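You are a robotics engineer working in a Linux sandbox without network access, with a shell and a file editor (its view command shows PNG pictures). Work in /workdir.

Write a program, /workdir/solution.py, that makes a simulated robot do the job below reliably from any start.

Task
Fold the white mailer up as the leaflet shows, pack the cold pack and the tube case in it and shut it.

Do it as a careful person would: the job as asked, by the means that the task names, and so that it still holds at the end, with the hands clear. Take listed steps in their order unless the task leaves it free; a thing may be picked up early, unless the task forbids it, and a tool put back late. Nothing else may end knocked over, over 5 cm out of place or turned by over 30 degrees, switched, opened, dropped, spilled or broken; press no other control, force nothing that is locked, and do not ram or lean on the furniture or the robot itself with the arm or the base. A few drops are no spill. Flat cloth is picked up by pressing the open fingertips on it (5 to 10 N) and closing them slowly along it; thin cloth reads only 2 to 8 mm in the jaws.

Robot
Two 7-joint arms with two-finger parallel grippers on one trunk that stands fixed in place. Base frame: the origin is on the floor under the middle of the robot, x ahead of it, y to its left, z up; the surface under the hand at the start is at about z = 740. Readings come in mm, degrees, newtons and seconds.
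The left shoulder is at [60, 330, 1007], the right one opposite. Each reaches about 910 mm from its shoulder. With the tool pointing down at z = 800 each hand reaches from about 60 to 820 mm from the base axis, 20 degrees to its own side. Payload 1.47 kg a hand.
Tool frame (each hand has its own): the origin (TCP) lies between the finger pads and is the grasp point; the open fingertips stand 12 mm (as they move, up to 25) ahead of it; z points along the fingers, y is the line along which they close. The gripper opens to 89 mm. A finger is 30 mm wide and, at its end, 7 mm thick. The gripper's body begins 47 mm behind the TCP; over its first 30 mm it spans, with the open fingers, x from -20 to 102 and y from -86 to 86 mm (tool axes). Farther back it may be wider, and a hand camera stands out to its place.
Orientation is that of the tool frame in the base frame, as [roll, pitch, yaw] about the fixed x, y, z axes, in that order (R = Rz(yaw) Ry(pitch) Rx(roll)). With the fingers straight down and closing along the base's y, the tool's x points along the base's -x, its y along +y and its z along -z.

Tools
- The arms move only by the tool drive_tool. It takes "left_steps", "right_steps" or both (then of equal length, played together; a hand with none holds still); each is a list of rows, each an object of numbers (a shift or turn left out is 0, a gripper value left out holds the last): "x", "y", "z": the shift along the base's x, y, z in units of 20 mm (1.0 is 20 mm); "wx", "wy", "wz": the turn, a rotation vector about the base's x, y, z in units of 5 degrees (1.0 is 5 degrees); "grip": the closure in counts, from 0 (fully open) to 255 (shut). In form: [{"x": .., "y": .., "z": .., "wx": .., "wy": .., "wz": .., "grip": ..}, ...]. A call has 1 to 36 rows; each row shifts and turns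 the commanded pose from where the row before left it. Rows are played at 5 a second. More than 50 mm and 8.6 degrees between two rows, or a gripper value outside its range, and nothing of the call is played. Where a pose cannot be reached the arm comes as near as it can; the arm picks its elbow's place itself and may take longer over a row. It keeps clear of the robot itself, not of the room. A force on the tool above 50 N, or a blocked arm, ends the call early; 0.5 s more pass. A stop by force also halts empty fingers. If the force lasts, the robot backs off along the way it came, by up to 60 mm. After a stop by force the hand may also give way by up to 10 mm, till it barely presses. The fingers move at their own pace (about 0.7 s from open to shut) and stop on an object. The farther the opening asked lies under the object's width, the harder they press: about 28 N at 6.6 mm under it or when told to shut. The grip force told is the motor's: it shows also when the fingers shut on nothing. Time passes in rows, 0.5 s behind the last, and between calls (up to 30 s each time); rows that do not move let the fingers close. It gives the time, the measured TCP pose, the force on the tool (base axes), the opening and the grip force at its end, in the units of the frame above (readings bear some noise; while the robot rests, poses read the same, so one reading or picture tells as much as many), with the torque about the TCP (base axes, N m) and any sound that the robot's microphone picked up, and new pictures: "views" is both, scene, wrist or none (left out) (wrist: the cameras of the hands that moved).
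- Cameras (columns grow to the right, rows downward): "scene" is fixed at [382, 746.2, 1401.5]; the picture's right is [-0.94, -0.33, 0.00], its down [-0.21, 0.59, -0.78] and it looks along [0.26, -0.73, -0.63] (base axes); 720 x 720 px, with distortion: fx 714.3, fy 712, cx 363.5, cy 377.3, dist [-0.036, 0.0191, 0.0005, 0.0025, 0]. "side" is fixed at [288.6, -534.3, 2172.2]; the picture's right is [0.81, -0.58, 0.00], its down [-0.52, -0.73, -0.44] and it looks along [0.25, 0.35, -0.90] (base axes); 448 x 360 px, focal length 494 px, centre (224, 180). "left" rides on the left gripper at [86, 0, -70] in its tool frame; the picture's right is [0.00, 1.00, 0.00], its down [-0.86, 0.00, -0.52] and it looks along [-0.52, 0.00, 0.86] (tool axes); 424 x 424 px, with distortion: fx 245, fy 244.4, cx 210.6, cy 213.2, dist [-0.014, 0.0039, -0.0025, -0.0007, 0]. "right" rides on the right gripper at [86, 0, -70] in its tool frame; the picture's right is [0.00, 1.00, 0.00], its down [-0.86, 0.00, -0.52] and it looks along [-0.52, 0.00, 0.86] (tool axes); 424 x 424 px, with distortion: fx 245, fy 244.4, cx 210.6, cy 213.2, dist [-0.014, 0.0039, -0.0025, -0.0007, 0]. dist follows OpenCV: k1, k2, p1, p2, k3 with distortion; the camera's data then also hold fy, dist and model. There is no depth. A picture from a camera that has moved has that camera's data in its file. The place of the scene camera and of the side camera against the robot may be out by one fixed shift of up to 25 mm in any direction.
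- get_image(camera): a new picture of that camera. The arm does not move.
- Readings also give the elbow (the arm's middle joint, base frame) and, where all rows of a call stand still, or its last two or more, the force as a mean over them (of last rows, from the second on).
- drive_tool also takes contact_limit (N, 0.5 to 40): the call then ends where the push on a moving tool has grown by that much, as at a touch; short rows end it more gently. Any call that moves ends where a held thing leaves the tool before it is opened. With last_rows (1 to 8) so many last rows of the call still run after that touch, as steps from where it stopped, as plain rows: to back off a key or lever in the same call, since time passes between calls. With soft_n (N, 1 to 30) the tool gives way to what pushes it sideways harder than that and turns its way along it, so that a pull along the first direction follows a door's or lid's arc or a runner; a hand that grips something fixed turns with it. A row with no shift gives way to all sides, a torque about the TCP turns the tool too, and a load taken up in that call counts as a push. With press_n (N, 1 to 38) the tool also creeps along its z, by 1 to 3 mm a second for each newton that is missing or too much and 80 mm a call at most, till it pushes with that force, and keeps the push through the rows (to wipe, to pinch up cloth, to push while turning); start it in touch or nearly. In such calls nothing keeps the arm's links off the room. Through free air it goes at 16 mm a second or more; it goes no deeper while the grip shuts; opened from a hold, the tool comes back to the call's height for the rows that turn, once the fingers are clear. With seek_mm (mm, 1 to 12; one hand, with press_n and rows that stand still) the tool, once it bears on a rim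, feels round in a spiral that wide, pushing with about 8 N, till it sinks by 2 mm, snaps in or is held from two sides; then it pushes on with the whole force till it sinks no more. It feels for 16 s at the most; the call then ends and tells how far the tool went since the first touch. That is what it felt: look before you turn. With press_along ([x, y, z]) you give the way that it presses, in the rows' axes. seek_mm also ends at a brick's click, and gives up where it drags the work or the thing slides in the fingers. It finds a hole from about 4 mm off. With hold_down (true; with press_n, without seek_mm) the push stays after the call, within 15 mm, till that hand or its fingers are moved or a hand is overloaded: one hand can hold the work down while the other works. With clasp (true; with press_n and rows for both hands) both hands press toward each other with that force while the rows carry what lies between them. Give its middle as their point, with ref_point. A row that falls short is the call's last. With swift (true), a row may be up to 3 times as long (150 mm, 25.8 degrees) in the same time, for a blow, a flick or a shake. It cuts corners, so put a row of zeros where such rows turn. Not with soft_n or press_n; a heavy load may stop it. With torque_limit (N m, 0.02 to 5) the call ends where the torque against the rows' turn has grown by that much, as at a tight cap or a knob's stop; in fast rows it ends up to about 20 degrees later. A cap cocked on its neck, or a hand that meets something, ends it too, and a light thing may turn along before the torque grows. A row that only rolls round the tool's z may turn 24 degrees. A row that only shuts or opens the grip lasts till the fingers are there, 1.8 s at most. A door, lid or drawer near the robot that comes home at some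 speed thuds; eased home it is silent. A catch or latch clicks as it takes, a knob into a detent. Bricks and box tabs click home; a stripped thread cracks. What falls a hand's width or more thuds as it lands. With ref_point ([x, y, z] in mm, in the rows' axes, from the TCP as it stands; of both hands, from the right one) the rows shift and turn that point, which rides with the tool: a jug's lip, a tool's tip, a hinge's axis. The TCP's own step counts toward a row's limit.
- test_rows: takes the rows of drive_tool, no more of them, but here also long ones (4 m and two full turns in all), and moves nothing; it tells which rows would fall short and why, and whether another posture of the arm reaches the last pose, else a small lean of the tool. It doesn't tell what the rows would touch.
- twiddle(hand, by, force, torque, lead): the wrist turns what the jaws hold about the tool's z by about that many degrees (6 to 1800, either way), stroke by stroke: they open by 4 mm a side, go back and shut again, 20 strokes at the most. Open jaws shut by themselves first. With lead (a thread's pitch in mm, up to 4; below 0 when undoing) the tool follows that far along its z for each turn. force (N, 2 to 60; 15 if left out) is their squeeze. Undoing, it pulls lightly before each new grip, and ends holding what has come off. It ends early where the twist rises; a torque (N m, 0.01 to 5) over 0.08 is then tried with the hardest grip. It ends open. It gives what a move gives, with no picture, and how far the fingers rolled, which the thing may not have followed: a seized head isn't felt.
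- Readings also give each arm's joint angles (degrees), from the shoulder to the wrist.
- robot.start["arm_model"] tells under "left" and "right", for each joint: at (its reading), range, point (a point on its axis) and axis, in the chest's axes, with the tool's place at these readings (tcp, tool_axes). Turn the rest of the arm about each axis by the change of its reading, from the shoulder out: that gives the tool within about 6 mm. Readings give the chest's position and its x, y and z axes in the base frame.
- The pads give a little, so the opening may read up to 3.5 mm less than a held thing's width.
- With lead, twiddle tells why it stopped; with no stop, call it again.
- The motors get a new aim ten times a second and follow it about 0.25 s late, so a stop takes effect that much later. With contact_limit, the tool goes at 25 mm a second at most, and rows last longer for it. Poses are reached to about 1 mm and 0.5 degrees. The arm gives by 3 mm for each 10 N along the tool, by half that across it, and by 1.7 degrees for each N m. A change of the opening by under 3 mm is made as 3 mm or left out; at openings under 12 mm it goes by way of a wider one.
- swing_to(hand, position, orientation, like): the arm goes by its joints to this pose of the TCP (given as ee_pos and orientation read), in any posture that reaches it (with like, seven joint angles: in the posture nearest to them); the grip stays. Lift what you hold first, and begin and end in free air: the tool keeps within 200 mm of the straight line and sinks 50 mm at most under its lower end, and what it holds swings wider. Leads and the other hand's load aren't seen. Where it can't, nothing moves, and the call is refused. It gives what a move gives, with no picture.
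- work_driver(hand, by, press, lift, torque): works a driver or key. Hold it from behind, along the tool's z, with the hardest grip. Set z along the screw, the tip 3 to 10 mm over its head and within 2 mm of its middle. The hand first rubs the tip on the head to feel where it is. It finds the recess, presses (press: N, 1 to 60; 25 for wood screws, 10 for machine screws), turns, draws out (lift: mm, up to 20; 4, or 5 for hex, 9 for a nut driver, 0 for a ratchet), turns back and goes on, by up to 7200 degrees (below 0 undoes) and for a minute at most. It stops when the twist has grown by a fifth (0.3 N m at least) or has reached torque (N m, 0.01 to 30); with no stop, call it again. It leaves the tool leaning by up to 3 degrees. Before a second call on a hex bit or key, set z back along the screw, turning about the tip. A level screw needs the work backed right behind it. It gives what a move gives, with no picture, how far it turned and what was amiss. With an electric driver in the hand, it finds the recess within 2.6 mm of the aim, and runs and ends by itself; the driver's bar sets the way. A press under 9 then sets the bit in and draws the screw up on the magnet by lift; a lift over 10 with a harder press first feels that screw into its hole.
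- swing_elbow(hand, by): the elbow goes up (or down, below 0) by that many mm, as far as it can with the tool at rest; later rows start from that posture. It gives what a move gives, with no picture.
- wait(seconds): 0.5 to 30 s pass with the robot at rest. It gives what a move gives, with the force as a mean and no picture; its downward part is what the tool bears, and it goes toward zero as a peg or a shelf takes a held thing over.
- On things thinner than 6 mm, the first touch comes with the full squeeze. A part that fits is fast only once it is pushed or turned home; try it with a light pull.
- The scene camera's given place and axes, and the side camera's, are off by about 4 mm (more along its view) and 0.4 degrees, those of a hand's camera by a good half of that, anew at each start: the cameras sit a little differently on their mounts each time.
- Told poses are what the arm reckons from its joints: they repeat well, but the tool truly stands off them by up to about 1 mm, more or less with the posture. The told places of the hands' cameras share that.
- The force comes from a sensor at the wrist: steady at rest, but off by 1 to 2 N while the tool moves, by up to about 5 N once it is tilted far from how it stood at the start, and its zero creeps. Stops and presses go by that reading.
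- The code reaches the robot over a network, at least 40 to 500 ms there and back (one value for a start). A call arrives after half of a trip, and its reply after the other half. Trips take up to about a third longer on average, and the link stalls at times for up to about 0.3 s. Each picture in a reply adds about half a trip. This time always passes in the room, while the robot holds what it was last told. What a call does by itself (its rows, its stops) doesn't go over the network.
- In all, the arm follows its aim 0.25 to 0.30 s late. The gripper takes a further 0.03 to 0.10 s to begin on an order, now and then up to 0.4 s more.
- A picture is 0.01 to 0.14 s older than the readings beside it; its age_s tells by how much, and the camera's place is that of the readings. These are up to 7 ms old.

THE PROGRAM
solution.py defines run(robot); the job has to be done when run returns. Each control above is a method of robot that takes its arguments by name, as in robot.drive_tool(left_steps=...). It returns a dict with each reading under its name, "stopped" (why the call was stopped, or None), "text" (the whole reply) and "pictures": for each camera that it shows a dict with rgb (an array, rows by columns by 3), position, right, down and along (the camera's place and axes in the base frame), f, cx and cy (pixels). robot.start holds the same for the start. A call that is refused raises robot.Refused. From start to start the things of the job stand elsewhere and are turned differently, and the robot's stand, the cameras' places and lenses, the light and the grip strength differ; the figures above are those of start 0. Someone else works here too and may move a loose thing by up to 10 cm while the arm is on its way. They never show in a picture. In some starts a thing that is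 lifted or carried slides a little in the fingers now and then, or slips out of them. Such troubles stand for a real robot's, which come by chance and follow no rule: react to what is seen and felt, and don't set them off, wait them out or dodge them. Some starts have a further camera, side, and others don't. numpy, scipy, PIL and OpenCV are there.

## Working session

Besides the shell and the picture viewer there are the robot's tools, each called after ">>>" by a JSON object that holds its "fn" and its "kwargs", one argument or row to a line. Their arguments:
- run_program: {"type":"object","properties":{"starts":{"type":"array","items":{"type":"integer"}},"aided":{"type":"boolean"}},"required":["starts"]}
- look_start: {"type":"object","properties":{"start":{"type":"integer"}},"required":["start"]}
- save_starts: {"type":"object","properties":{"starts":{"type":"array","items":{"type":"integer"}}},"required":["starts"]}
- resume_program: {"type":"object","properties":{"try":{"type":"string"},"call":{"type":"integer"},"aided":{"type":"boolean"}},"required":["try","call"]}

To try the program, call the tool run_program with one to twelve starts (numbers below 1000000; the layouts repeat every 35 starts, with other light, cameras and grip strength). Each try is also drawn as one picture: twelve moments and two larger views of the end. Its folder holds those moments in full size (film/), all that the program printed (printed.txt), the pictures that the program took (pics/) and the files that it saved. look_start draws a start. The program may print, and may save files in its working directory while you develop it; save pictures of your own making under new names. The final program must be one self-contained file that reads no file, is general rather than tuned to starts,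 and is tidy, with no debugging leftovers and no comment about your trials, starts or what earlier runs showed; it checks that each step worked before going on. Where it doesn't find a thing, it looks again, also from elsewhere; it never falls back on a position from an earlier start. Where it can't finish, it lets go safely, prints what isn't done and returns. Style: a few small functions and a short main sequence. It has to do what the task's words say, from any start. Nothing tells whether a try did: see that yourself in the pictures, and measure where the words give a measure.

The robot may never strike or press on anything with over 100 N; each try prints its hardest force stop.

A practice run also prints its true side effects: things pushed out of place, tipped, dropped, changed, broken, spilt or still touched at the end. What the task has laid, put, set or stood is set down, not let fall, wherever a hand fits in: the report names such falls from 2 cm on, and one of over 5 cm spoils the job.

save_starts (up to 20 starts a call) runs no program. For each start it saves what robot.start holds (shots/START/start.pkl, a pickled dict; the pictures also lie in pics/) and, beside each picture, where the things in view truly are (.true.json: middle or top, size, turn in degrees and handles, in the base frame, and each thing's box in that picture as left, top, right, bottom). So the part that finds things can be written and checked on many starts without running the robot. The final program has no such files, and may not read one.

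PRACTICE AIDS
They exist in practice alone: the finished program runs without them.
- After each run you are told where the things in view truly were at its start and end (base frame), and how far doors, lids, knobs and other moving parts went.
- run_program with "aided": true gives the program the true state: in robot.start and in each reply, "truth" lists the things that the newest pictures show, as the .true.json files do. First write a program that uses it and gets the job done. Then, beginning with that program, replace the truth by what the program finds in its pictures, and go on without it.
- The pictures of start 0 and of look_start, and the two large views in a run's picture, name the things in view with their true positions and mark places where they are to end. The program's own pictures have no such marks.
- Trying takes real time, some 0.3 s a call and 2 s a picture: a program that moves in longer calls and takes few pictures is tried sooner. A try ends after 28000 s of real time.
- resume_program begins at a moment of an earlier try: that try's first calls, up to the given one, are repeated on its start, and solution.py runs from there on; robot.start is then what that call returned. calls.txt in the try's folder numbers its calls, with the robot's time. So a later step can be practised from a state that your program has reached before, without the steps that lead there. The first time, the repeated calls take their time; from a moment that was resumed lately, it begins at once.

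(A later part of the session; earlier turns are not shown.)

View /workdir/w/m.png

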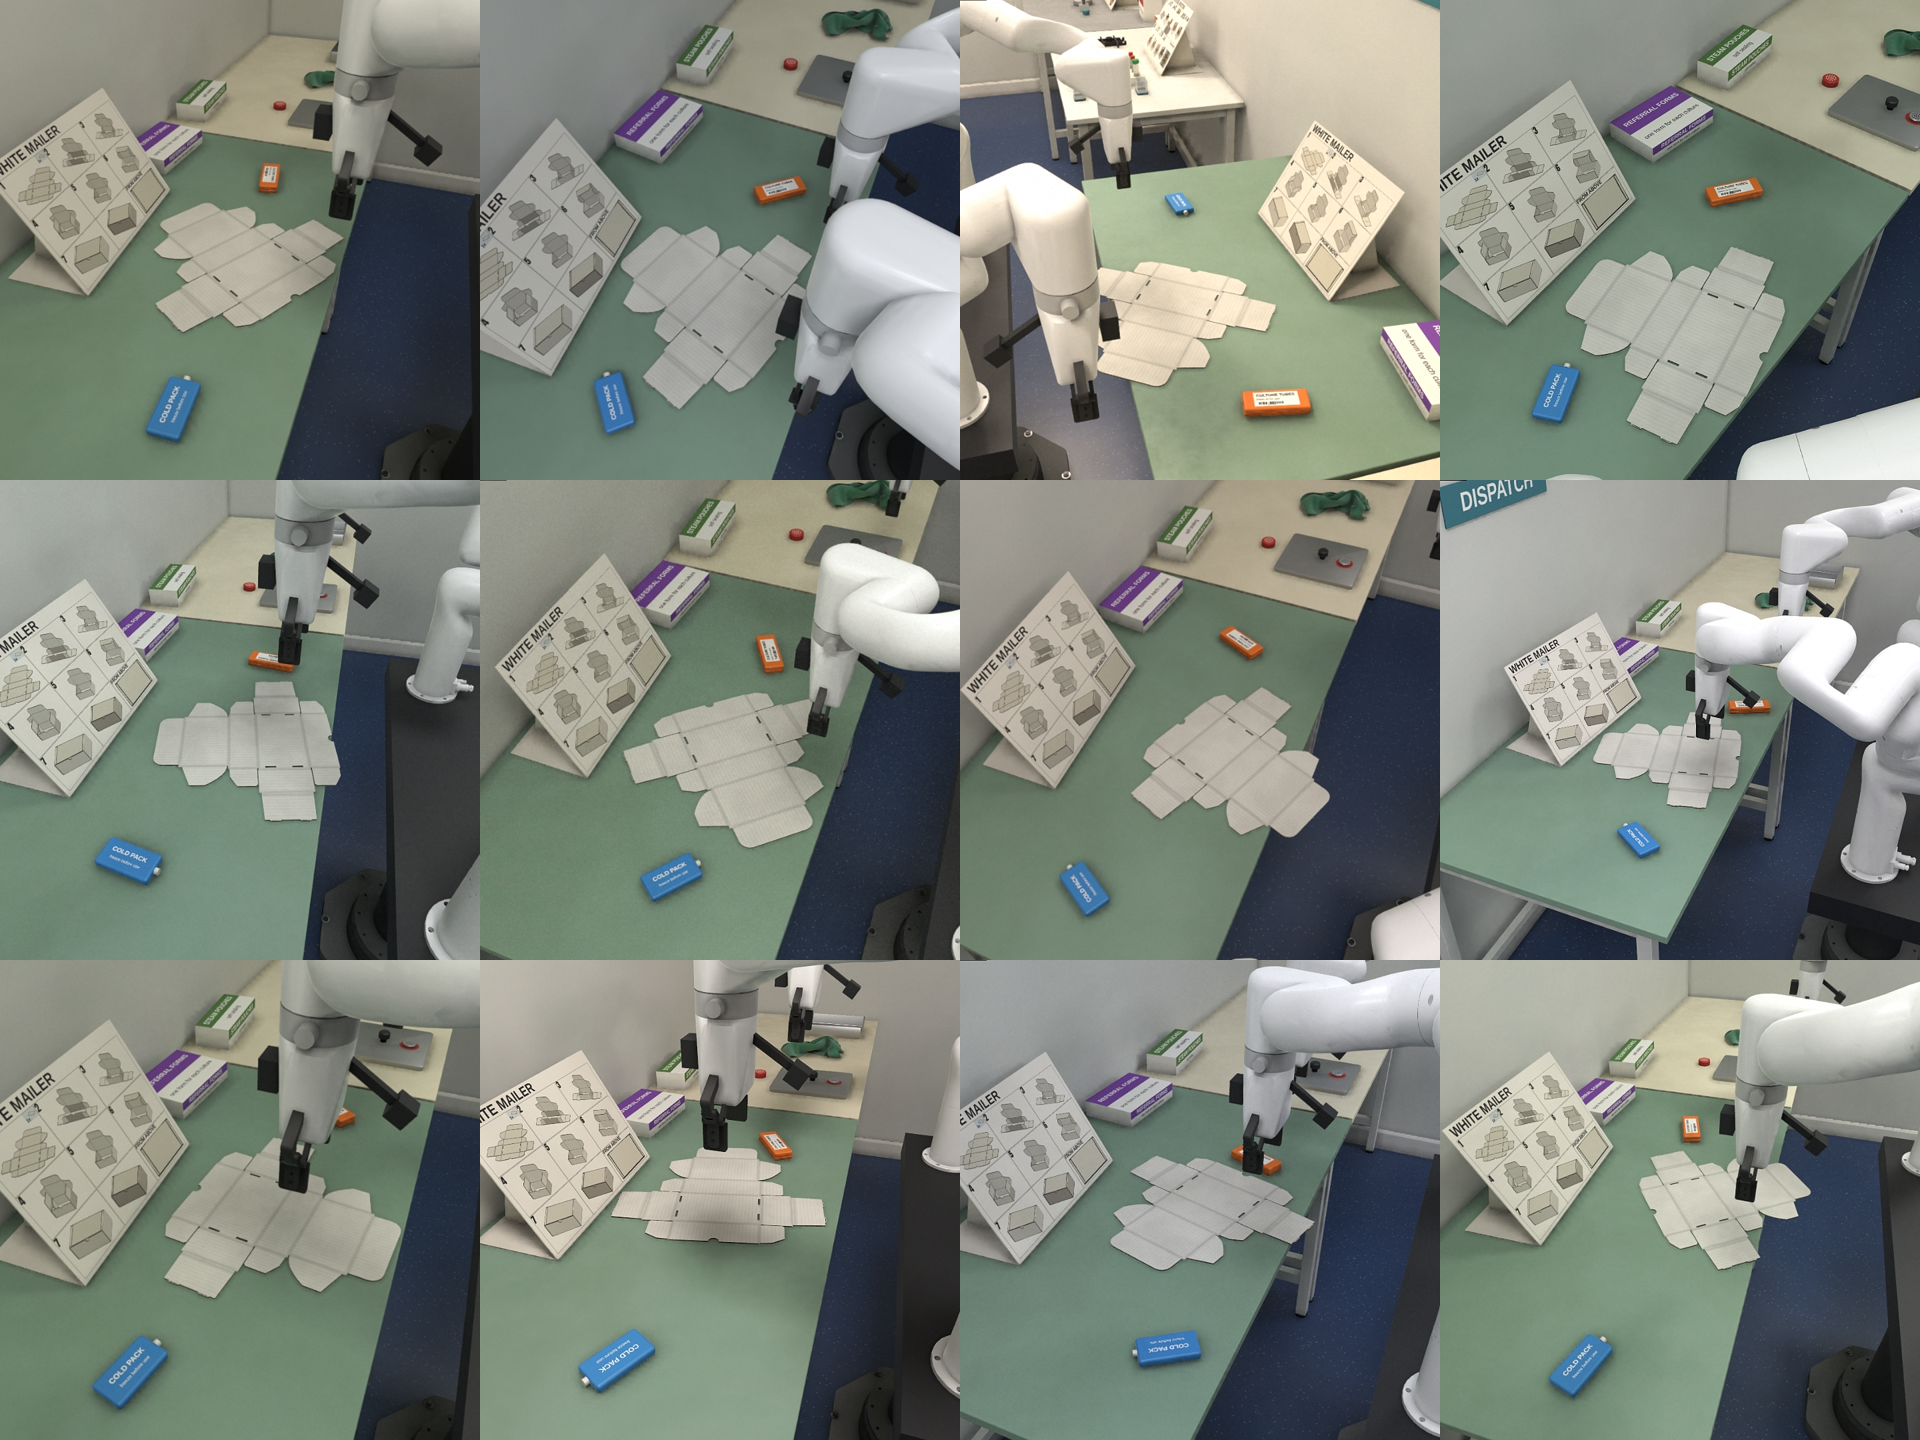

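View /workdir/w/a.png

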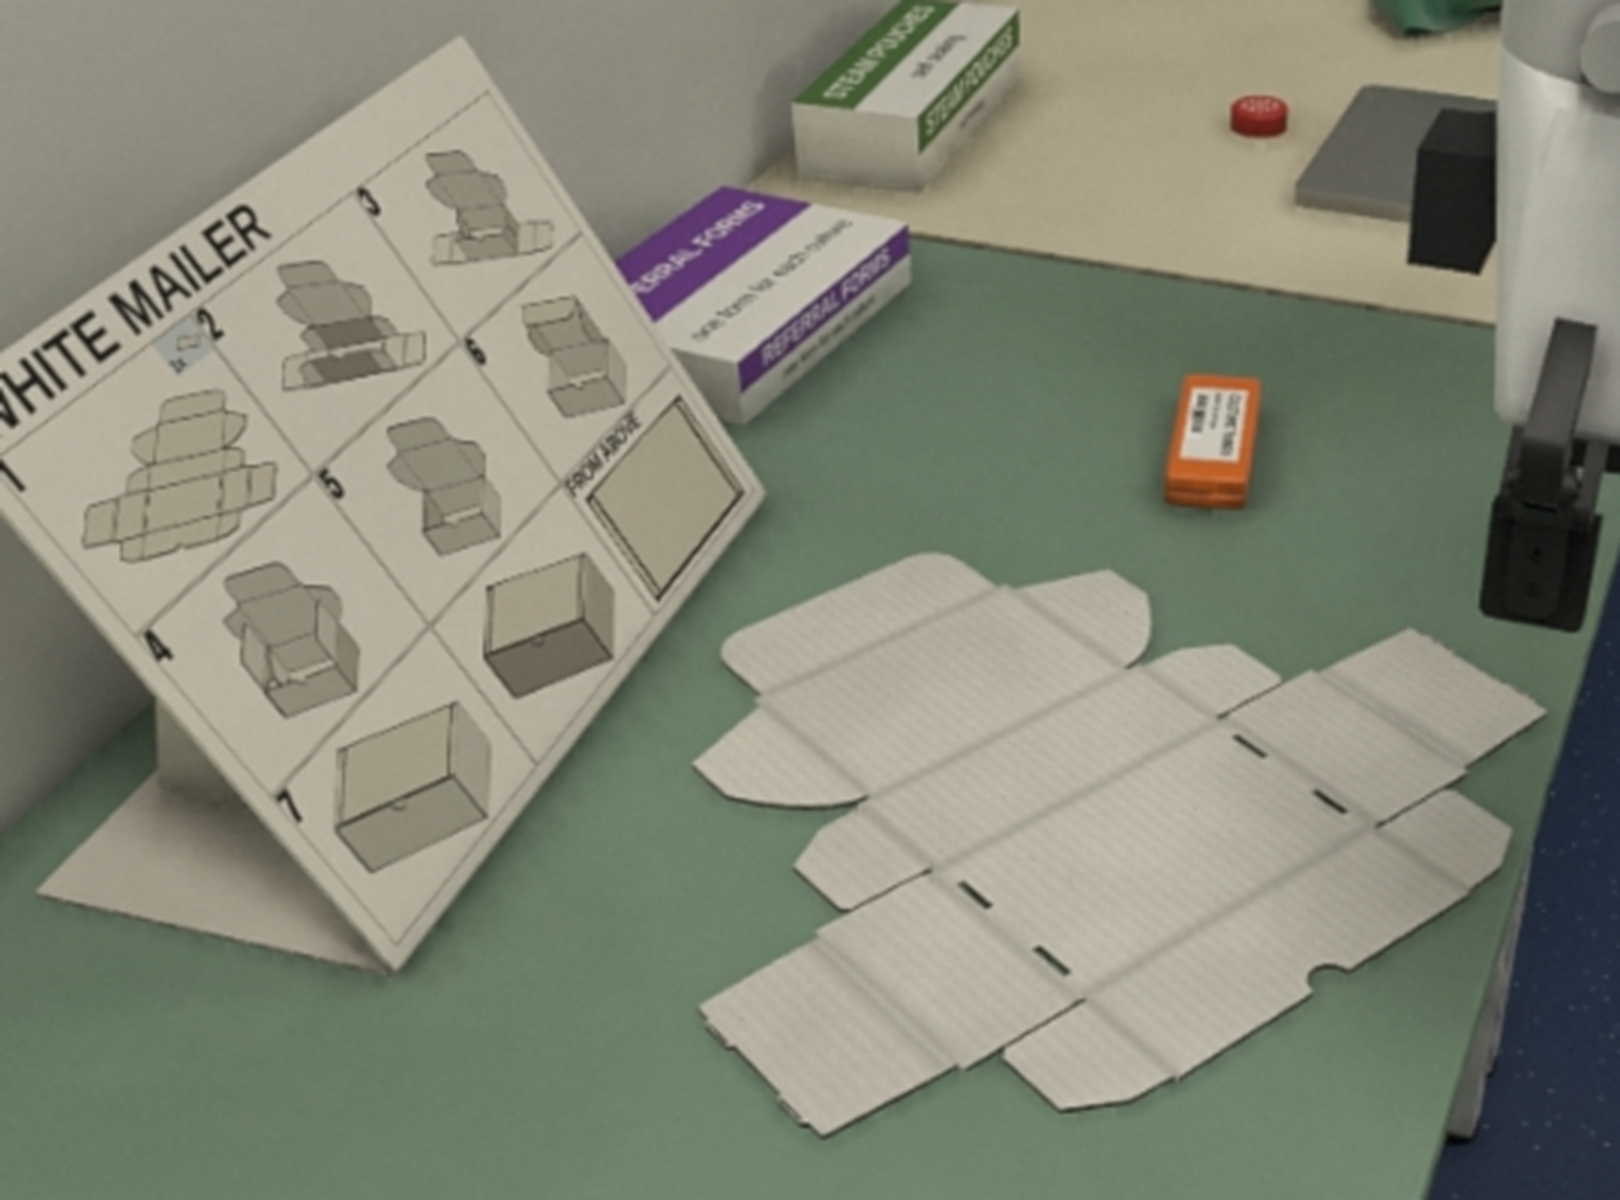

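```bash
cd /workdir; cat > w/geo.py <<'E'
import numpy as np, cv2, pickle, json, glob
def load(s): return pickle.load(open(f'/workdir/shots/{s}/start.pkl','rb'))
def truth(s):
    T={}
    for f in glob.glob(f'/workdir/shots/{s}/pics/*.true.json'):
        for t in json.load(open(f))['things']: T[t['name']]=t
    return T
def K(p): return np.array([[p['f'],0,p['cx']],[0,p.get('fy',p['f']),p['cy']],[0,0,1.]])
def D(p): return np.array(p.get('dist',np.zeros(5)),float)
def Rm(p): return np.array([p['right'],p['down'],p['along']],float)
def proj(p,X):
    X=np.asarray(X,float).reshape(-1,3)
    c=(X-np.array(p['position']))@Rm(p).T
    x=c[:,0]/c[:,2]; y=c[:,1]/c[:,2]; k1,k2,p1,p2,k3=D(p); r=x*x+y*y
    g=1+k1*r+k2*r*r+k3*r**3
    xd=x*g+2*p1*x*y+p2*(r+2*x*x); yd=y*g+p1*(r+2*y*y)+2*p2*x*y
    return np.stack([p['f']*xd+p['cx'],p.get('fy',p['f'])*yd+p['cy']],1)
def ray(p,uv):
    n=cv2.undistortPoints(np.asarray(uv,float).reshape(-1,1,2),K(p),D(p)).reshape(-1,2)
    return np.c_[n,np.ones(len(n))]@Rm(p)
def onplane(p,uv,z):
    r=ray(p,uv); o=np.array(p['position']); return o+r*((z-o[2])/r[:,2])[:,None]
def ortho(p,z,x0,x1,y0,y1,res):
    xs=np.arange(x1,x0,-res); ys=np.arange(y1,y0,-res)
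    X,Y=np.meshgrid(xs,ys,indexing='ij')
    uv=proj(p,np.stack([X,Y,np.full_like(X,z)],-1)).reshape(X.shape+(2,)).astype(np.float32)
    return cv2.remap(p['rgb'],uv[...,0],uv[...,1],cv2.INTER_CUBIC)
def loadpic(path):
    from PIL import Image
    p=json.load(open(path[:-4]+'.json')); p['rgb']=np.array(Image.open(path).convert('RGB')); return p
E
cd w; python3 -c "
from geo import *
from PIL import Image
p=load(0)['pictures']['scene']
print(onplane(p,[(132,443),(255,285),(13,417)],740))
ims=[]
for s in range(35):
    p=load(s)['pictures']['scene']
    o=ortho(p,741,200.,1200.,-700.,700.,4).copy()
    for x in range(200,1200,100): cv2.line(o,(0,(1200-x)//4),(8,(1200-x)//4),(255,0,0))
    cv2.line(o,(175,0),(175,250),(255,255,0)); cv2.line(o,(0,150),(350,150),(255,255,0))
    cv2.putText(o,str(s),(10,20),0,0.7,(255,0,0),2)
    ims.append(o)
W=np.vstack([np.hstack(ims[i*5:i*5+5]) for i in range(7)])
Image.fromarray(W).save('m.png')
"
```

```text
[[ 899.93225073  206.78509808  740.        ]
 [ 923.19484771 -209.40890075  740.        ]
 [1087.57212964  218.60422885  740.        ]]
```

View /workdir/w/m.png

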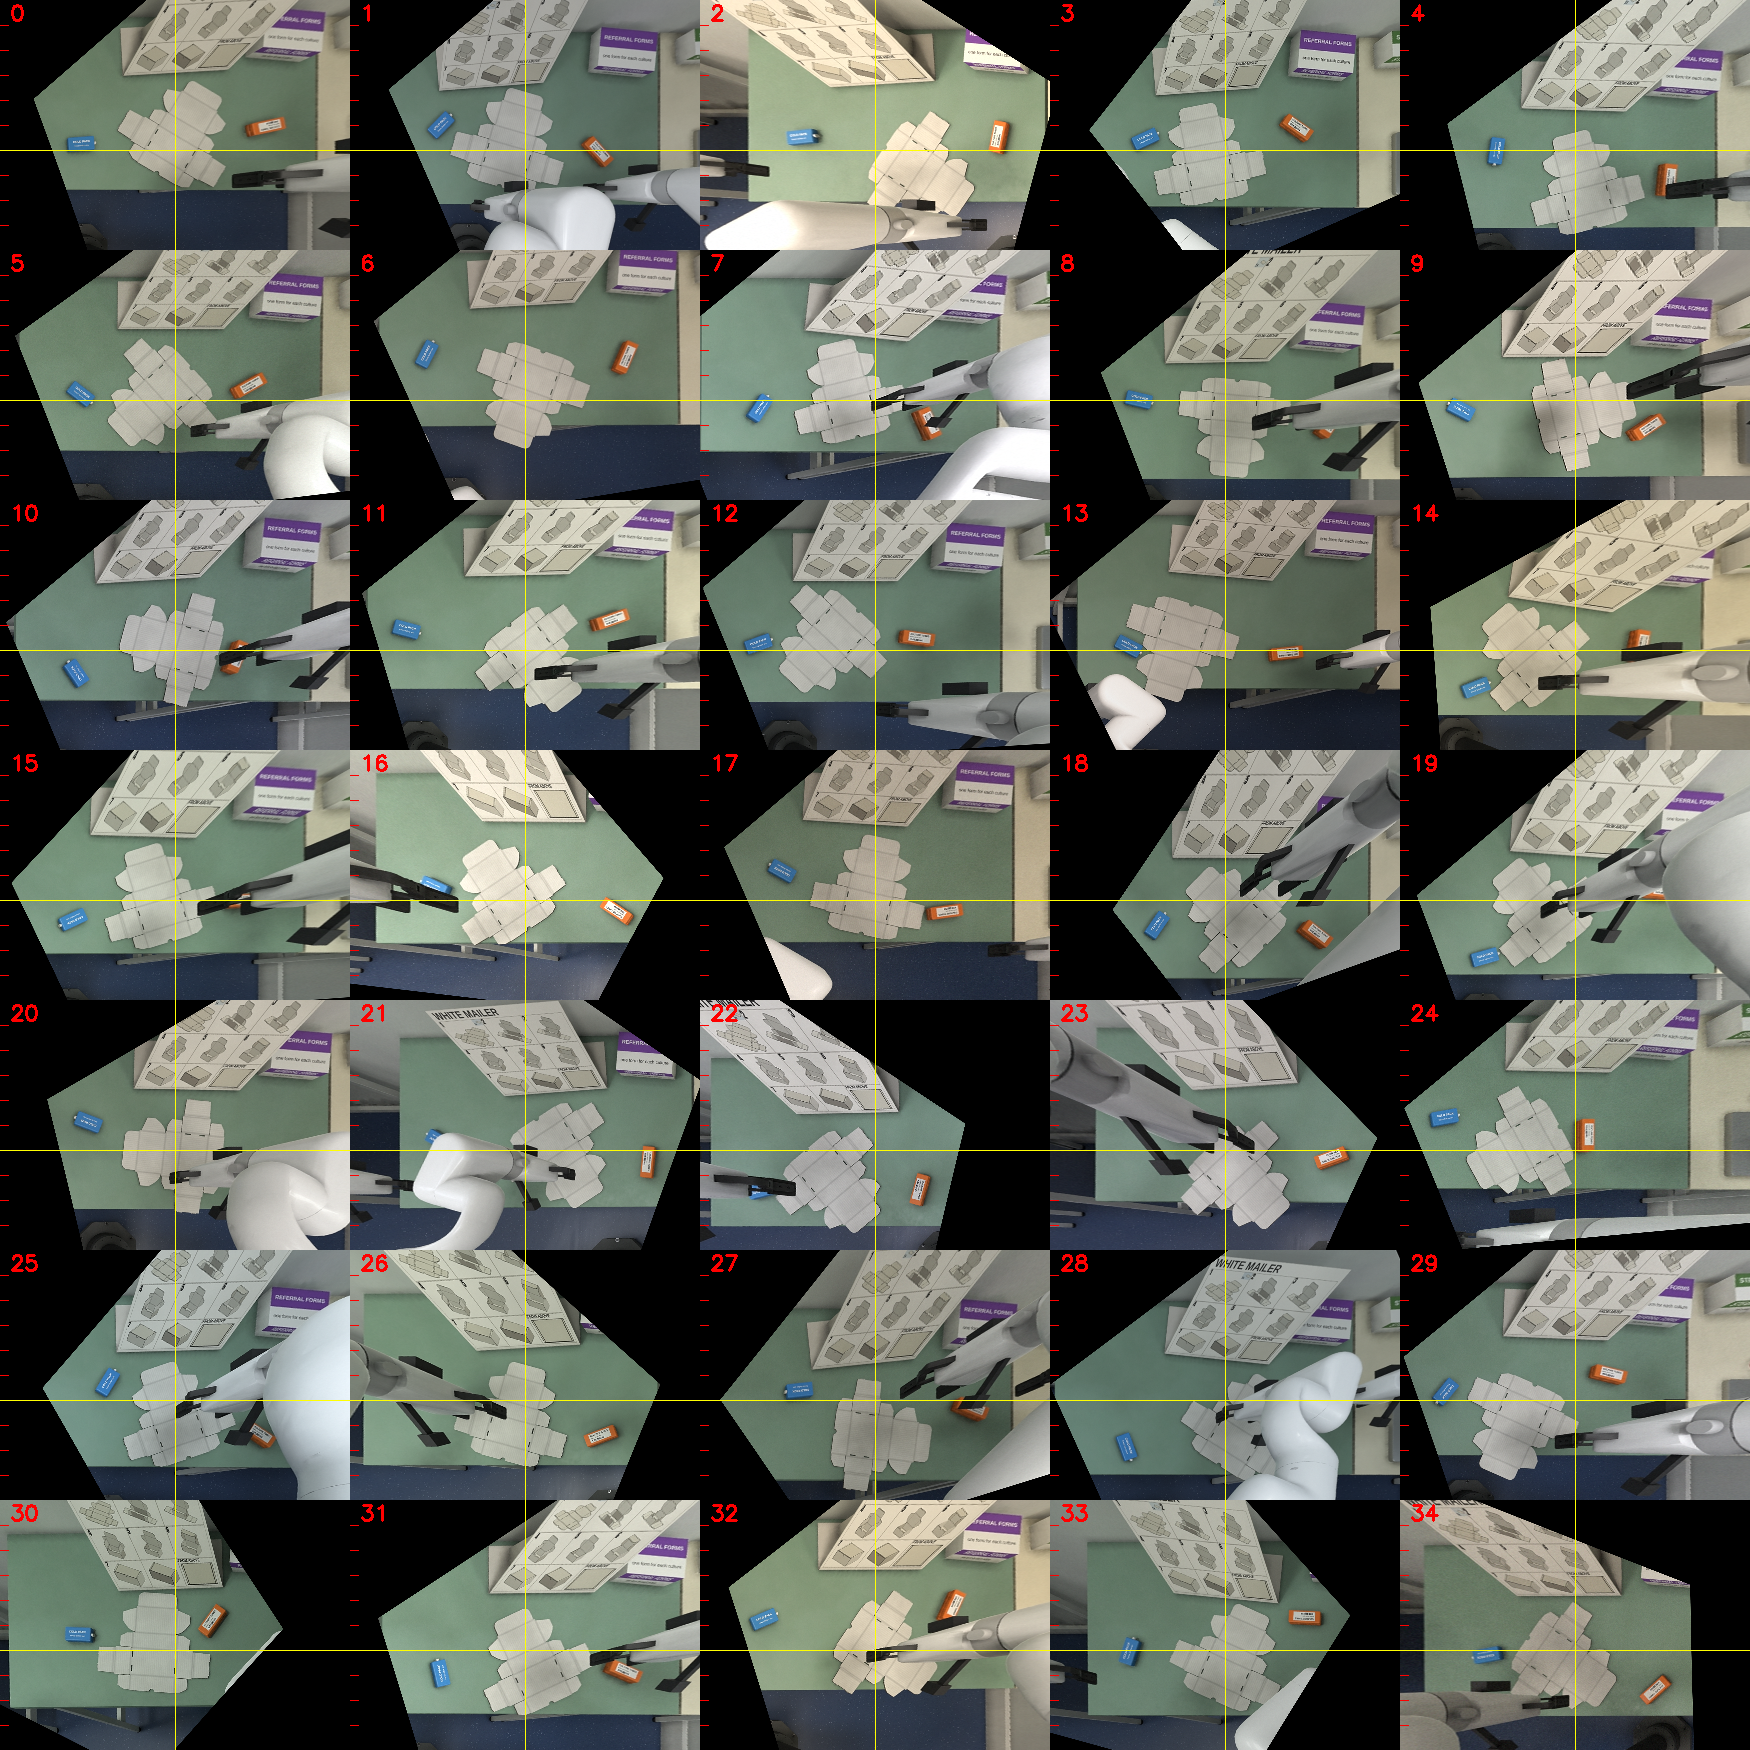

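```bash
cd /workdir; cat > w/lib0.py <<'E'
import numpy as np, cv2
from scipy.spatial.transform import Rotation as Rot
np.set_printoptions(precision=1, suppress=True, linewidth=200)
def unit(v):
    v=np.asarray(v,float); return v/np.linalg.norm(v)
def frame(z,x):
    z=unit(z); x=np.asarray(x,float); x=unit(x-z*(x@z)); return np.c_[x,np.cross(z,x),z]
DOWN=frame([0,0,-1],[-1,0,0])
def rot(axis,deg): return Rot.from_rotvec(unit(axis)*np.radians(deg)).as_matrix()
class Rig:
    def __init__(s,robot):
        s.r=robot; s.last=robot.start; s.cmd={}
        s.sync()
    def pose(s,h):
        return np.array(s.last[h+'_ee_pos'],float),Rot.from_euler('xyz',s.last[h+'_orientation'],degrees=True).as_matrix()
    def sync(s):
        for h in('left','right'): s.cmd[h]=s.pose(h)
    def show(s,tag=''):
        l=s.last
        print(tag,'t',l['time_s'],'stop',l['stopped'])
        for h in('left','right'):
            print('  ',h,l[h+'_ee_pos'],l[h+'_orientation'],'F',l[h+'_ft_force'],'w',l[h+'_grip_width'],l[h+'_grasp_force'],l[h+'_joint angles'])
    def go(s,left=None,right=None,step=40,turn=8,n=1,**kw):
        T={h:t for h,t in(('left',left),('right',right)) if t is not None}
        D={}
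        for h,t in T.items():
            p,R=s.pose(h)
            dp=np.asarray(t[0],float)-p; w=np.degrees(Rot.from_matrix(t[1]@R.T).as_rotvec())
            n=max(n,int(np.ceil(max(np.linalg.norm(dp)/step,np.linalg.norm(w)/turn))))
            D[h]=(dp,w,t[2] if len(t)>2 else None)
        done=0
        while done<n:
            k=min(36,n-done); a={}
            for h,(dp,w,g) in D.items():
                row=dict(zip(('x','y','z','wx','wy','wz'),map(float,np.r_[dp/20/n,w/5/n])))
                if g is not None: row['grip']=g
                a[h+'_steps']=[row]*k
            s.last=s.r.drive_tool(**a,**kw); done+=k
            if s.last['stopped']: break
        return s.last
E
cat w/lib0.py > solution.py; cat >> solution.py <<'E'
def run(robot):
    g=Rig(robot)
    # leaflet
    look=frame([0.95,0,-0.3],[-1,0,-1])
    Rc=frame([0.5,0,-0.86],[-1,0,0])
    g.go(left=([760,60,1010],rot([0,1,0],-15)@DOWN)); g.show('a'); print(g.last['text'])
    robot.get_image(camera='left')
    g.go(left=([840,110,1020],rot([0,1,0],-15)@DOWN)); g.show('a')
    robot.get_image(camera='left')
    g.go(left=([840,-60,1020],rot([0,1,0],-15)@DOWN)); g.show('a')
    robot.get_image(camera='left')
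    g.go(left=([780,110,920],rot([0,1,0],-15)@DOWN)); g.show('a')
    robot.get_image(camera='left')
    g.go(left=([780,-60,920],rot([0,1,0],-15)@DOWN)); g.show('a')
    robot.get_image(camera='left')
    g.go(left=([700,0,1000],rot([0,1,0],30)@DOWN)); g.show('a')
    robot.get_image(camera='left')
    for xy in [(640,130),(530,-110),(720,-90),(550,40),(700,60)]:
        g.go(left=([xy[0]+40,xy[1],830],rot([0,1,0],30)@DOWN)); g.show('a')
        robot.get_image(camera='left')
    g.go(left=([560,100,950],DOWN),right=([560,-130,930],rot([0,0,1],90)@rot([0,1,0],-30)@DOWN)); g.show('b')
    robot.get_image(camera='right')
    g.go(left=([560,100,950],DOWN,255),n=6); g.show('b')
    robot.get_image(camera='right')
    g.go(left=([560,100,950],rot([0,0,1],90)@DOWN,255),n=6); g.show('b')
    robot.get_image(camera='right');robot.get_image(camera='scene');robot.get_image(camera='left')
    g.go(left=([560,100,950],rot([0,0,1],90)@DOWN,0),n=6); g.show('b')
    robot.get_image(camera='right');robot.get_image(camera='scene')
E
```

```text
(no output)
```

>>> {"fn": "run_program", "kwargs": {
  "starts": [0],
  "aided": true
}}

```text
start 0: the program ran to its end; ended at 37 s after 33 calls; force stops 0; side effects: none; picture: runs/003_start0/film.png
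truly, at the start (base frame, mm): white mailer middle [611.0, 19.0, 741.0], turned -121.0 degrees; cold pack middle [626.0, 385.0, 748.0], turned -86.0 degrees; white mailer inside top [614.0, 17.0, 743.0], turned -121.0 degrees; tube case middle [694.0, -342.0, 751.0], turned 102.0 degrees; white mailer front wall middle [538.0, 62.0, 741.0], turned to 0.0 degrees (shut 90.0, open 0.0); white mailer left front ear middle [596.0, 160.0, 741.0], turned to -0.0 degrees (shut 90.0, open 0.0); white mailer right front ear middle [481.0, -36.0, 741.0], turned to -0.0 degrees (shut 90.0, open 0.0); white mailer left outer wall middle [674.0, 127.0, 741.0], turned to -0.0 degrees (shut 90.0, open 0.0); white mailer left wall top middle [692.0, 157.0, 741.0], turned to 0.0 degrees (shut 90.0, open 0.0); white mailer right outer wall middle [547.0, -89.0, 741.0], turned to -0.0 degrees (shut 90.0, open 0.0); white mailer left inner wall middle [710.0, 186.0, 741.0], turned to 0.0 degrees (shut 90.0, open 0.0); white mailer right wall top middle [530.0, -119.0, 741.0], turned to 0.0 degrees (shut 90.0, open 0.0); white mailer back wall middle [685.0, -25.0, 741.0], turned to -0.0 degrees (shut 90.0, open 0.0); white mailer right inner wall middle [512.0, -148.0, 741.0], turned to 0.0 degrees (shut 90.0, open 0.0); white mailer left back ear middle [741.0, 74.0, 741.0], turned to 0.0 degrees (shut 90.0, open 0.0)
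truly, at the end (base frame, mm): white mailer middle [611.0, 19.0, 741.0], turned -121.0 degrees; cold pack middle [626.0, 385.0, 748.0], turned -86.0 degrees; white mailer inside top [614.0, 17.0, 743.0], turned -121.0 degrees; tube case middle [694.0, -342.0, 751.0], turned 102.0 degrees; white mailer right wall top middle [530.0, -119.0, 741.0], turned to 0.0 degrees (shut 90.0, open 0.0); white mailer right outer wall middle [547.0, -89.0, 741.0], turned to -0.0 degrees (shut 90.0, open 0.0); white mailer right inner wall middle [512.0, -148.0, 741.0], turned to 0.0 degrees (shut 90.0, open 0.0); white mailer right back ear middle [625.0, -122.0, 741.0], turned to 0.0 degrees (shut 90.0, open 0.0); white mailer front wall middle [538.0, 62.0, 741.0], turned to 0.0 degrees (shut 90.0, open 0.0); white mailer left front ear middle [596.0, 160.0, 741.0], turned to -0.0 degrees (shut 90.0, open 0.0); white mailer right front ear middle [481.0, -36.0, 741.0], turned to -0.0 degrees (shut 90.0, open 0.0); white mailer left outer wall middle [674.0, 127.0, 741.0], turned to -0.0 degrees (shut 90.0, open 0.0); white mailer right lid wing middle [703.0, -158.0, 741.0], turned to 0.0 degrees (shut 90.0, open 0.0); white mailer back wall middle [685.0, -25.0, 741.0], turned to -0.0 degrees (shut 90.0, open 0.0); white mailer left wall top middle [692.0, 157.0, 741.0], turned to 0.0 degrees (shut 90.0, open 0.0); white mailer left inner wall middle [710.0, 186.0, 741.0], turned to 0.0 degrees (shut 90.0, open 0.0)
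truly, parts that move: white mailer front wall turns from 90 (shut) to 0 (open) degrees: 0 at the start, 0 to 0 on the way, 0 at the end; white mailer left front ear turns from 90 (shut) to 0 (open) degrees: -0 at the start, -0 to -0 on the way, -0 at the end; white mailer right front ear turns from 90 (shut) to 0 (open) degrees: -0 at the start, -0 to -0 on the way, -0 at the end; white mailer left outer wall turns from 90 (shut) to 0 (open) degrees: -0 at the start, -0 to -0 on the way, -0 at the end; white mailer left wall top turns from 90 (shut) to 0 (open) degrees: 0 at the start, 0 to 0 on the way, 0 at the end; white mailer right outer wall turns from 90 (shut) to 0 (open) degrees: -0 at the start, -0 to -0 on the way, -0 at the end; white mailer left inner wall turns from 90 (shut) to 0 (open) degrees: 0 at the start, 0 to 0 on the way, 0 at the end; white mailer right wall top turns from 90 (shut) to 0 (open) degrees: 0 at the start, 0 to 0 on the way, 0 at the end
 88.8 0.1 [-38.1, 7.5, -3.4, 99.9, 0.4, 72.7, 138.6]
a t 13.1 stop None
   left [772.7, 64.4, 914.8] [-179.7, 12.9, -179.9] F [0.5, -0.1, -0.1] w 88.8 0.1 [22.8, 71.2, -6.8, 17.2, 2.1, 79.5, -158.9]
   right [448.0, -669.8, 1015.9] [-180.0, -0.1, 179.9] F [0.0, -0.1, 0.1] w 88.8 0.0 [-38.1, 7.5, -3.4, 99.9, 0.5, 72.8, 138.6]
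a t 14.8 stop None
   left [761.2, 56.2, 909.9] [-179.9, 11.0, -179.9] F [0.4, -0.5, 0.1] w 88.8 0.0 [24.2, 65.2, -6.3, 28.4, 1.7, 76.3, -158.0]
   right [448.2, -669.6, 1015.9] [-180.0, -0.1, 179.9] F [-0.1, 0.1, 0.0] w 88.8 0.1 [-38.0, 7.5, -3.4, 99.9, 0.4, 72.7, 138.6]
a t 16.3 stop None
   left [760.6, 56.0, 908.7] [-179.7, 10.6, -179.8] F [0.3, -0.4, 0.1] w 88.8 0.0 [24.0, 66.2, -6.1, 26.7, 1.9, 77.3, -158.1]
   right [448.1, -669.8, 1015.9] [-180.0, -0.1, 179.9] F [0.0, 0.1, 0.0] w 88.8 0.1 [-38.1, 7.5, -3.4, 99.9, 0.5, 72.7, 138.6]
a t 18.6 stop None
   left [644.8, 46.0, 856.2] [-179.9, -16.4, 179.9] F [-0.2, 0.6, -0.1] w 88.8 0.0 [22.9, 70.1, 1.7, 23.7, 5.0, 101.3, -156.0]
   right [448.0, -669.8, 1015.9] [-180.0, -0.1, 179.9] F [0.1, 0.4, -0.1] w 88.8 0.1 [-38.1, 7.5, -3.4, 99.9, 0.4, 72.7, 138.6]
a t 20.3 stop None
   left [644.8, 46.0, 856.3] [-180.0, -16.4, 179.9] F [-0.3, 0.4, 0.2] w 88.8 0.1 [23.0, 70.0, 1.7, 23.7, 5.0, 101.3, -156.0]
   right [448.1, -669.8, 1015.9] [-180.0, -0.1, 179.9] F [-0.1, 0.2, 0.0] w 88.8 0.0 [-38.1, 7.5, -3.4, 99.9, 0.4, 72.7, 138.6]
b t 25.1 stop None
   left [560.0, 100.1, 949.7] [-180.0, -0.1, 179.9] F [0.3, 0.0, 0.4] w 88.8 0.0 [19.1, 16.3, 6.4, 99.2, -1.9, 64.7, -154.2]
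   right [559.8, -130.7, 930.2] [179.7, 30.0, -90.2] F [0.1, 0.1, 0.1] w 88.8 0.1 [-7.6, 12.1, 20.6, 113.9, 32.2, 52.8, 83.1]
b t 29.0 stop None
   left [560.2, 100.3, 950.6] [-180.0, -0.1, 179.9] F [0.6, -0.1, 0.0] w 0.0 19.2 [19.0, 16.2, 6.4, 99.1, -1.9, 64.8, -154.2]
   right [559.7, -130.5, 930.2] [179.6, 30.0, -90.2] F [0.0, 0.0, -0.2] w 88.8 0.1 [-7.6, 12.1, 20.6, 113.9, 32.1, 52.8, 83.1]
b t 32.7 stop None
   left [559.5, 100.5, 949.3] [-180.0, 0.0, -89.6] F [0.1, -0.4, -0.1] w 0.0 19.5 [26.4, 16.0, -2.0, 99.6, 0.6, 64.4, -65.4]
   right [559.7, -130.5, 930.2] [179.6, 30.0, -90.2] F [0.3, 0.0, 0.2] w 88.8 0.0 [-7.6, 12.1, 20.6, 113.9, 32.1, 52.8, 83.1]
b t 36.0 stop None
   left [559.7, 99.5, 949.0] [-180.0, 0.0, -90.3] F [0.1, 0.0, 0.2] w 88.8 0.0 [26.4, 16.2, -1.9, 99.4, 0.5, 64.5, -65.9]
   right [559.7, -130.5, 930.2] [179.6, 30.0, -90.2] F [0.4, -0.1, -0.2] w 88.8 0.0 [-7.6, 12.1, 20.6, 113.9, 32.1, 52.8, 83.1]
```

```bash
cd /workdir; ls runs/003_start0 runs/003_start0/pics | head -80; cat runs/003_start0/calls.txt | cut -c1-250 | head -12; head -40 runs/003_start0/printed.txt | cut -c1-600
cat > w/mont.py <<'E'
import sys
from PIL import Image, ImageDraw
def mont(files,out='/workdir/w/m.png',size=None,cols=4):
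    ims=[Image.open(f).convert('RGB') for f in files]
    if size: ims=[i.resize((size,int(size*i.height/i.width)),Image.LANCZOS) for i in ims]
    w=max(i.width for i in ims); h=max(i.height for i in ims); cols=min(cols,len(ims))
    W=Image.new('RGB',(w*cols,h*((len(ims)+cols-1)//cols)))
    for k,i in enumerate(ims):
        ImageDraw.Draw(i).text((3,3),files[k].split('/')[-1],fill=(255,255,0)); W.paste(i,(w*(k%cols),h*(k//cols)))
    W.save(out)
if __name__=='__main__':
    mont(sys.argv[3:],size=int(sys.argv[1]),cols=int(sys.argv[2]))
E
python3 w/mont.py 424 5 runs/003_start0/pics/0{0[1-9],[1-9]*}_*.png
```

```text
runs/003_start0:
calls.txt
film
film.png
pics
printed.txt
solution.py

runs/003_start0/pics:
000_left.json
000_left.png
000_right.json
000_right.png
000_scene.json
000_scene.png
000_side.json
000_side.png
002_left.json
002_left.png
004_left.json
004_left.png
007_left.json
007_left.png
009_left.json
009_left.png
011_left.json
011_left.png
014_left.json
014_left.png
016_left.json
016_left.png
018_left.json
018_left.png
020_left.json
020_left.png
023_left.json
023_left.png
025_left.json
025_left.png
028_right.json
028_right.png
030_right.json
030_right.png
033_right.json
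033_right.png
034_scene.json
034_scene.png
035_left.json
035_left.png
037_right.json
037_right.png
038_scene.json
038_scene.png
1 2.9 s drive_tool
2 3.3 s get_image
3 4.5 s drive_tool
4 4.7 s get_image
5 6.1 s drive_tool
6 6.4 s get_image
7 8.2 s drive_tool
8 8.5 s get_image
9 10.2 s drive_tool
10 10.5 s get_image
11 11.6 s drive_tool
12 11.9 s get_image
a t 2.9 stop None
   left [750.2, 62.3, 1009.0] [179.9, 14.5, 179.9] F [0.2, 0.0, -0.7] w 88.8 0.0 [25.4, 60.1, -11.8, 22.6, 5.1, 84.2, -159.2]
   right [448.6, -669.5, 1015.9] [-180.0, -0.1, 179.9] F [0.0, 0.1, 0.0] w 88.8 0.0 [-38.0, 7.5, -3.3, 99.8, 0.4, 72.7, 138.7]
time_s: 2.9
left_ee_pos: [750.2, 62.3, 1009.0]
left_orientation: [179.9, 14.5, 179.9]
left_ft_force: [0.2, 0.0, -0.7]
left_moment: [0.01, 0.0, 0.0]
left_grip_width: 88.8
left_grasp_force: 0.0
left_joint angles: [25.4, 60.1, -11.8, 22.6, 5.1, 84.2, -159.2]
left_elbow: [317.0, 219.9, 1109.0]
left hand out of reach, approached as far as the arm can: row 9 (row 9: the arm is stretched; short by 10.0 mm and 0.0 degrees)
right_ee_pos: [448.6, -669.5, 1015.9]
right_orientation: [-180.0, -0.1, 179.9]
right_ft_force: [0.0, 0.1, 0.0]
right_moment: [-0.01, 0.0, 0.0]
right_grip_width: 88.8
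right_grasp_force: 0.0
right_joint angles: [-38.0, 7.5, -3.3, 99.8, 0.4, 72.7, 138.7]
right_elbow: [129.2, -388.1, 1291.1]
left joints allow a turn about the tool's z of: [10.0, -340.0]
chest position: [0.1, 0.0, 1007.1]
chest axes: [[1.0, 0.0, -0.0001], [0.0, 1.0, 0.0], [0.0001, 0.0, 1.0]]
a t 4.5 stop None
   left [750.7, 63.8, 1011.1] [180.0, 14.6, 180.0] F [0.1, -0.3, 0.1] w 88.8 0.0 [25.0, 61.0, -11.6, 20.6, 5.1, 85.1, -159.3]
   right [448.4, -669.5, 1015.8] [-180.0, -0.1, 179.9] F [0.1, 0.2, 0.1] w 88.8 0.1 [-38.0, 7.5, -3.3, 99.9, 0.4, 72.7, 138.7]
a t 6.1 stop None
   left [750.8, 63.0, 1010.8] [-180.0, 14.7, 180.0] F [0.5, -0.8, 0.1] w 88.8 0.0 [25.2, 60.5, -11.6, 21.5, 5.0, 84.6, -159.2]
   right [448.5, -669.4, 1015.8] [-180.0, -0.1, 179.9] F [-0.1, 0.1, 0.2] w 88.8 0.1 [-38.0, 7.5, -3.3, 99.9, 0.4, 72.7, 138.7]
a t 8.2 stop None
   left [779.9, 110.5, 919.5] [-179.9, 14.8, 180.0] F [0.8, -0.5, 0.0] w 88.8 0.1 [22.0, 53.9, -8.2, 48.9, 2.5, 63.3, -162.9]
   right [448.4, -669.5, 1015.8] [-180.0, -0.1, 179.9] F [-0.1, 0.1, 0.0] w 88.8 0.1 [-38.0, 7.5, -3.3, 99.9, 0.4, 72.7, 138.6]
a t 10.2 stop None
   left [779.5, 59.1, 919.7] [-179.9, 15.0, 180.0] F [0.4, -0.7, -0.1] w 88.8 0.0 [23.7, 68.8, -7.5, 21.6, 1.6, 75.7, -158.4]
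   right [448.2, -669.6, 1015.9] [-180.0, -0.1, 179.9] F [0.1, 0.1, -0.2] w 88.8 0.0 [-38.0, 7.5, -3.4, 99.9, 0.5, 72.7, 138.6]
a t 11.6 stop None
   left [779.5, 59.4, 919.6] [-179.9, 15.0, 180.0] F [0.6, -0.8, -0.1] w 88.8 0.1 [23.7, 68.7, -7.5, 21.8, 1.6, 75.6, -158.4]
   right [448.1, -669.7, 1015.9] [-180.0, -0.1, 179.9] F [0.1, 0.0, 0.0] w 88.8 0.1 [-38.1, 7.5, -3.4, 99.9, 0.4, 72.7, 138.6]
a t 13.1 stop None
```

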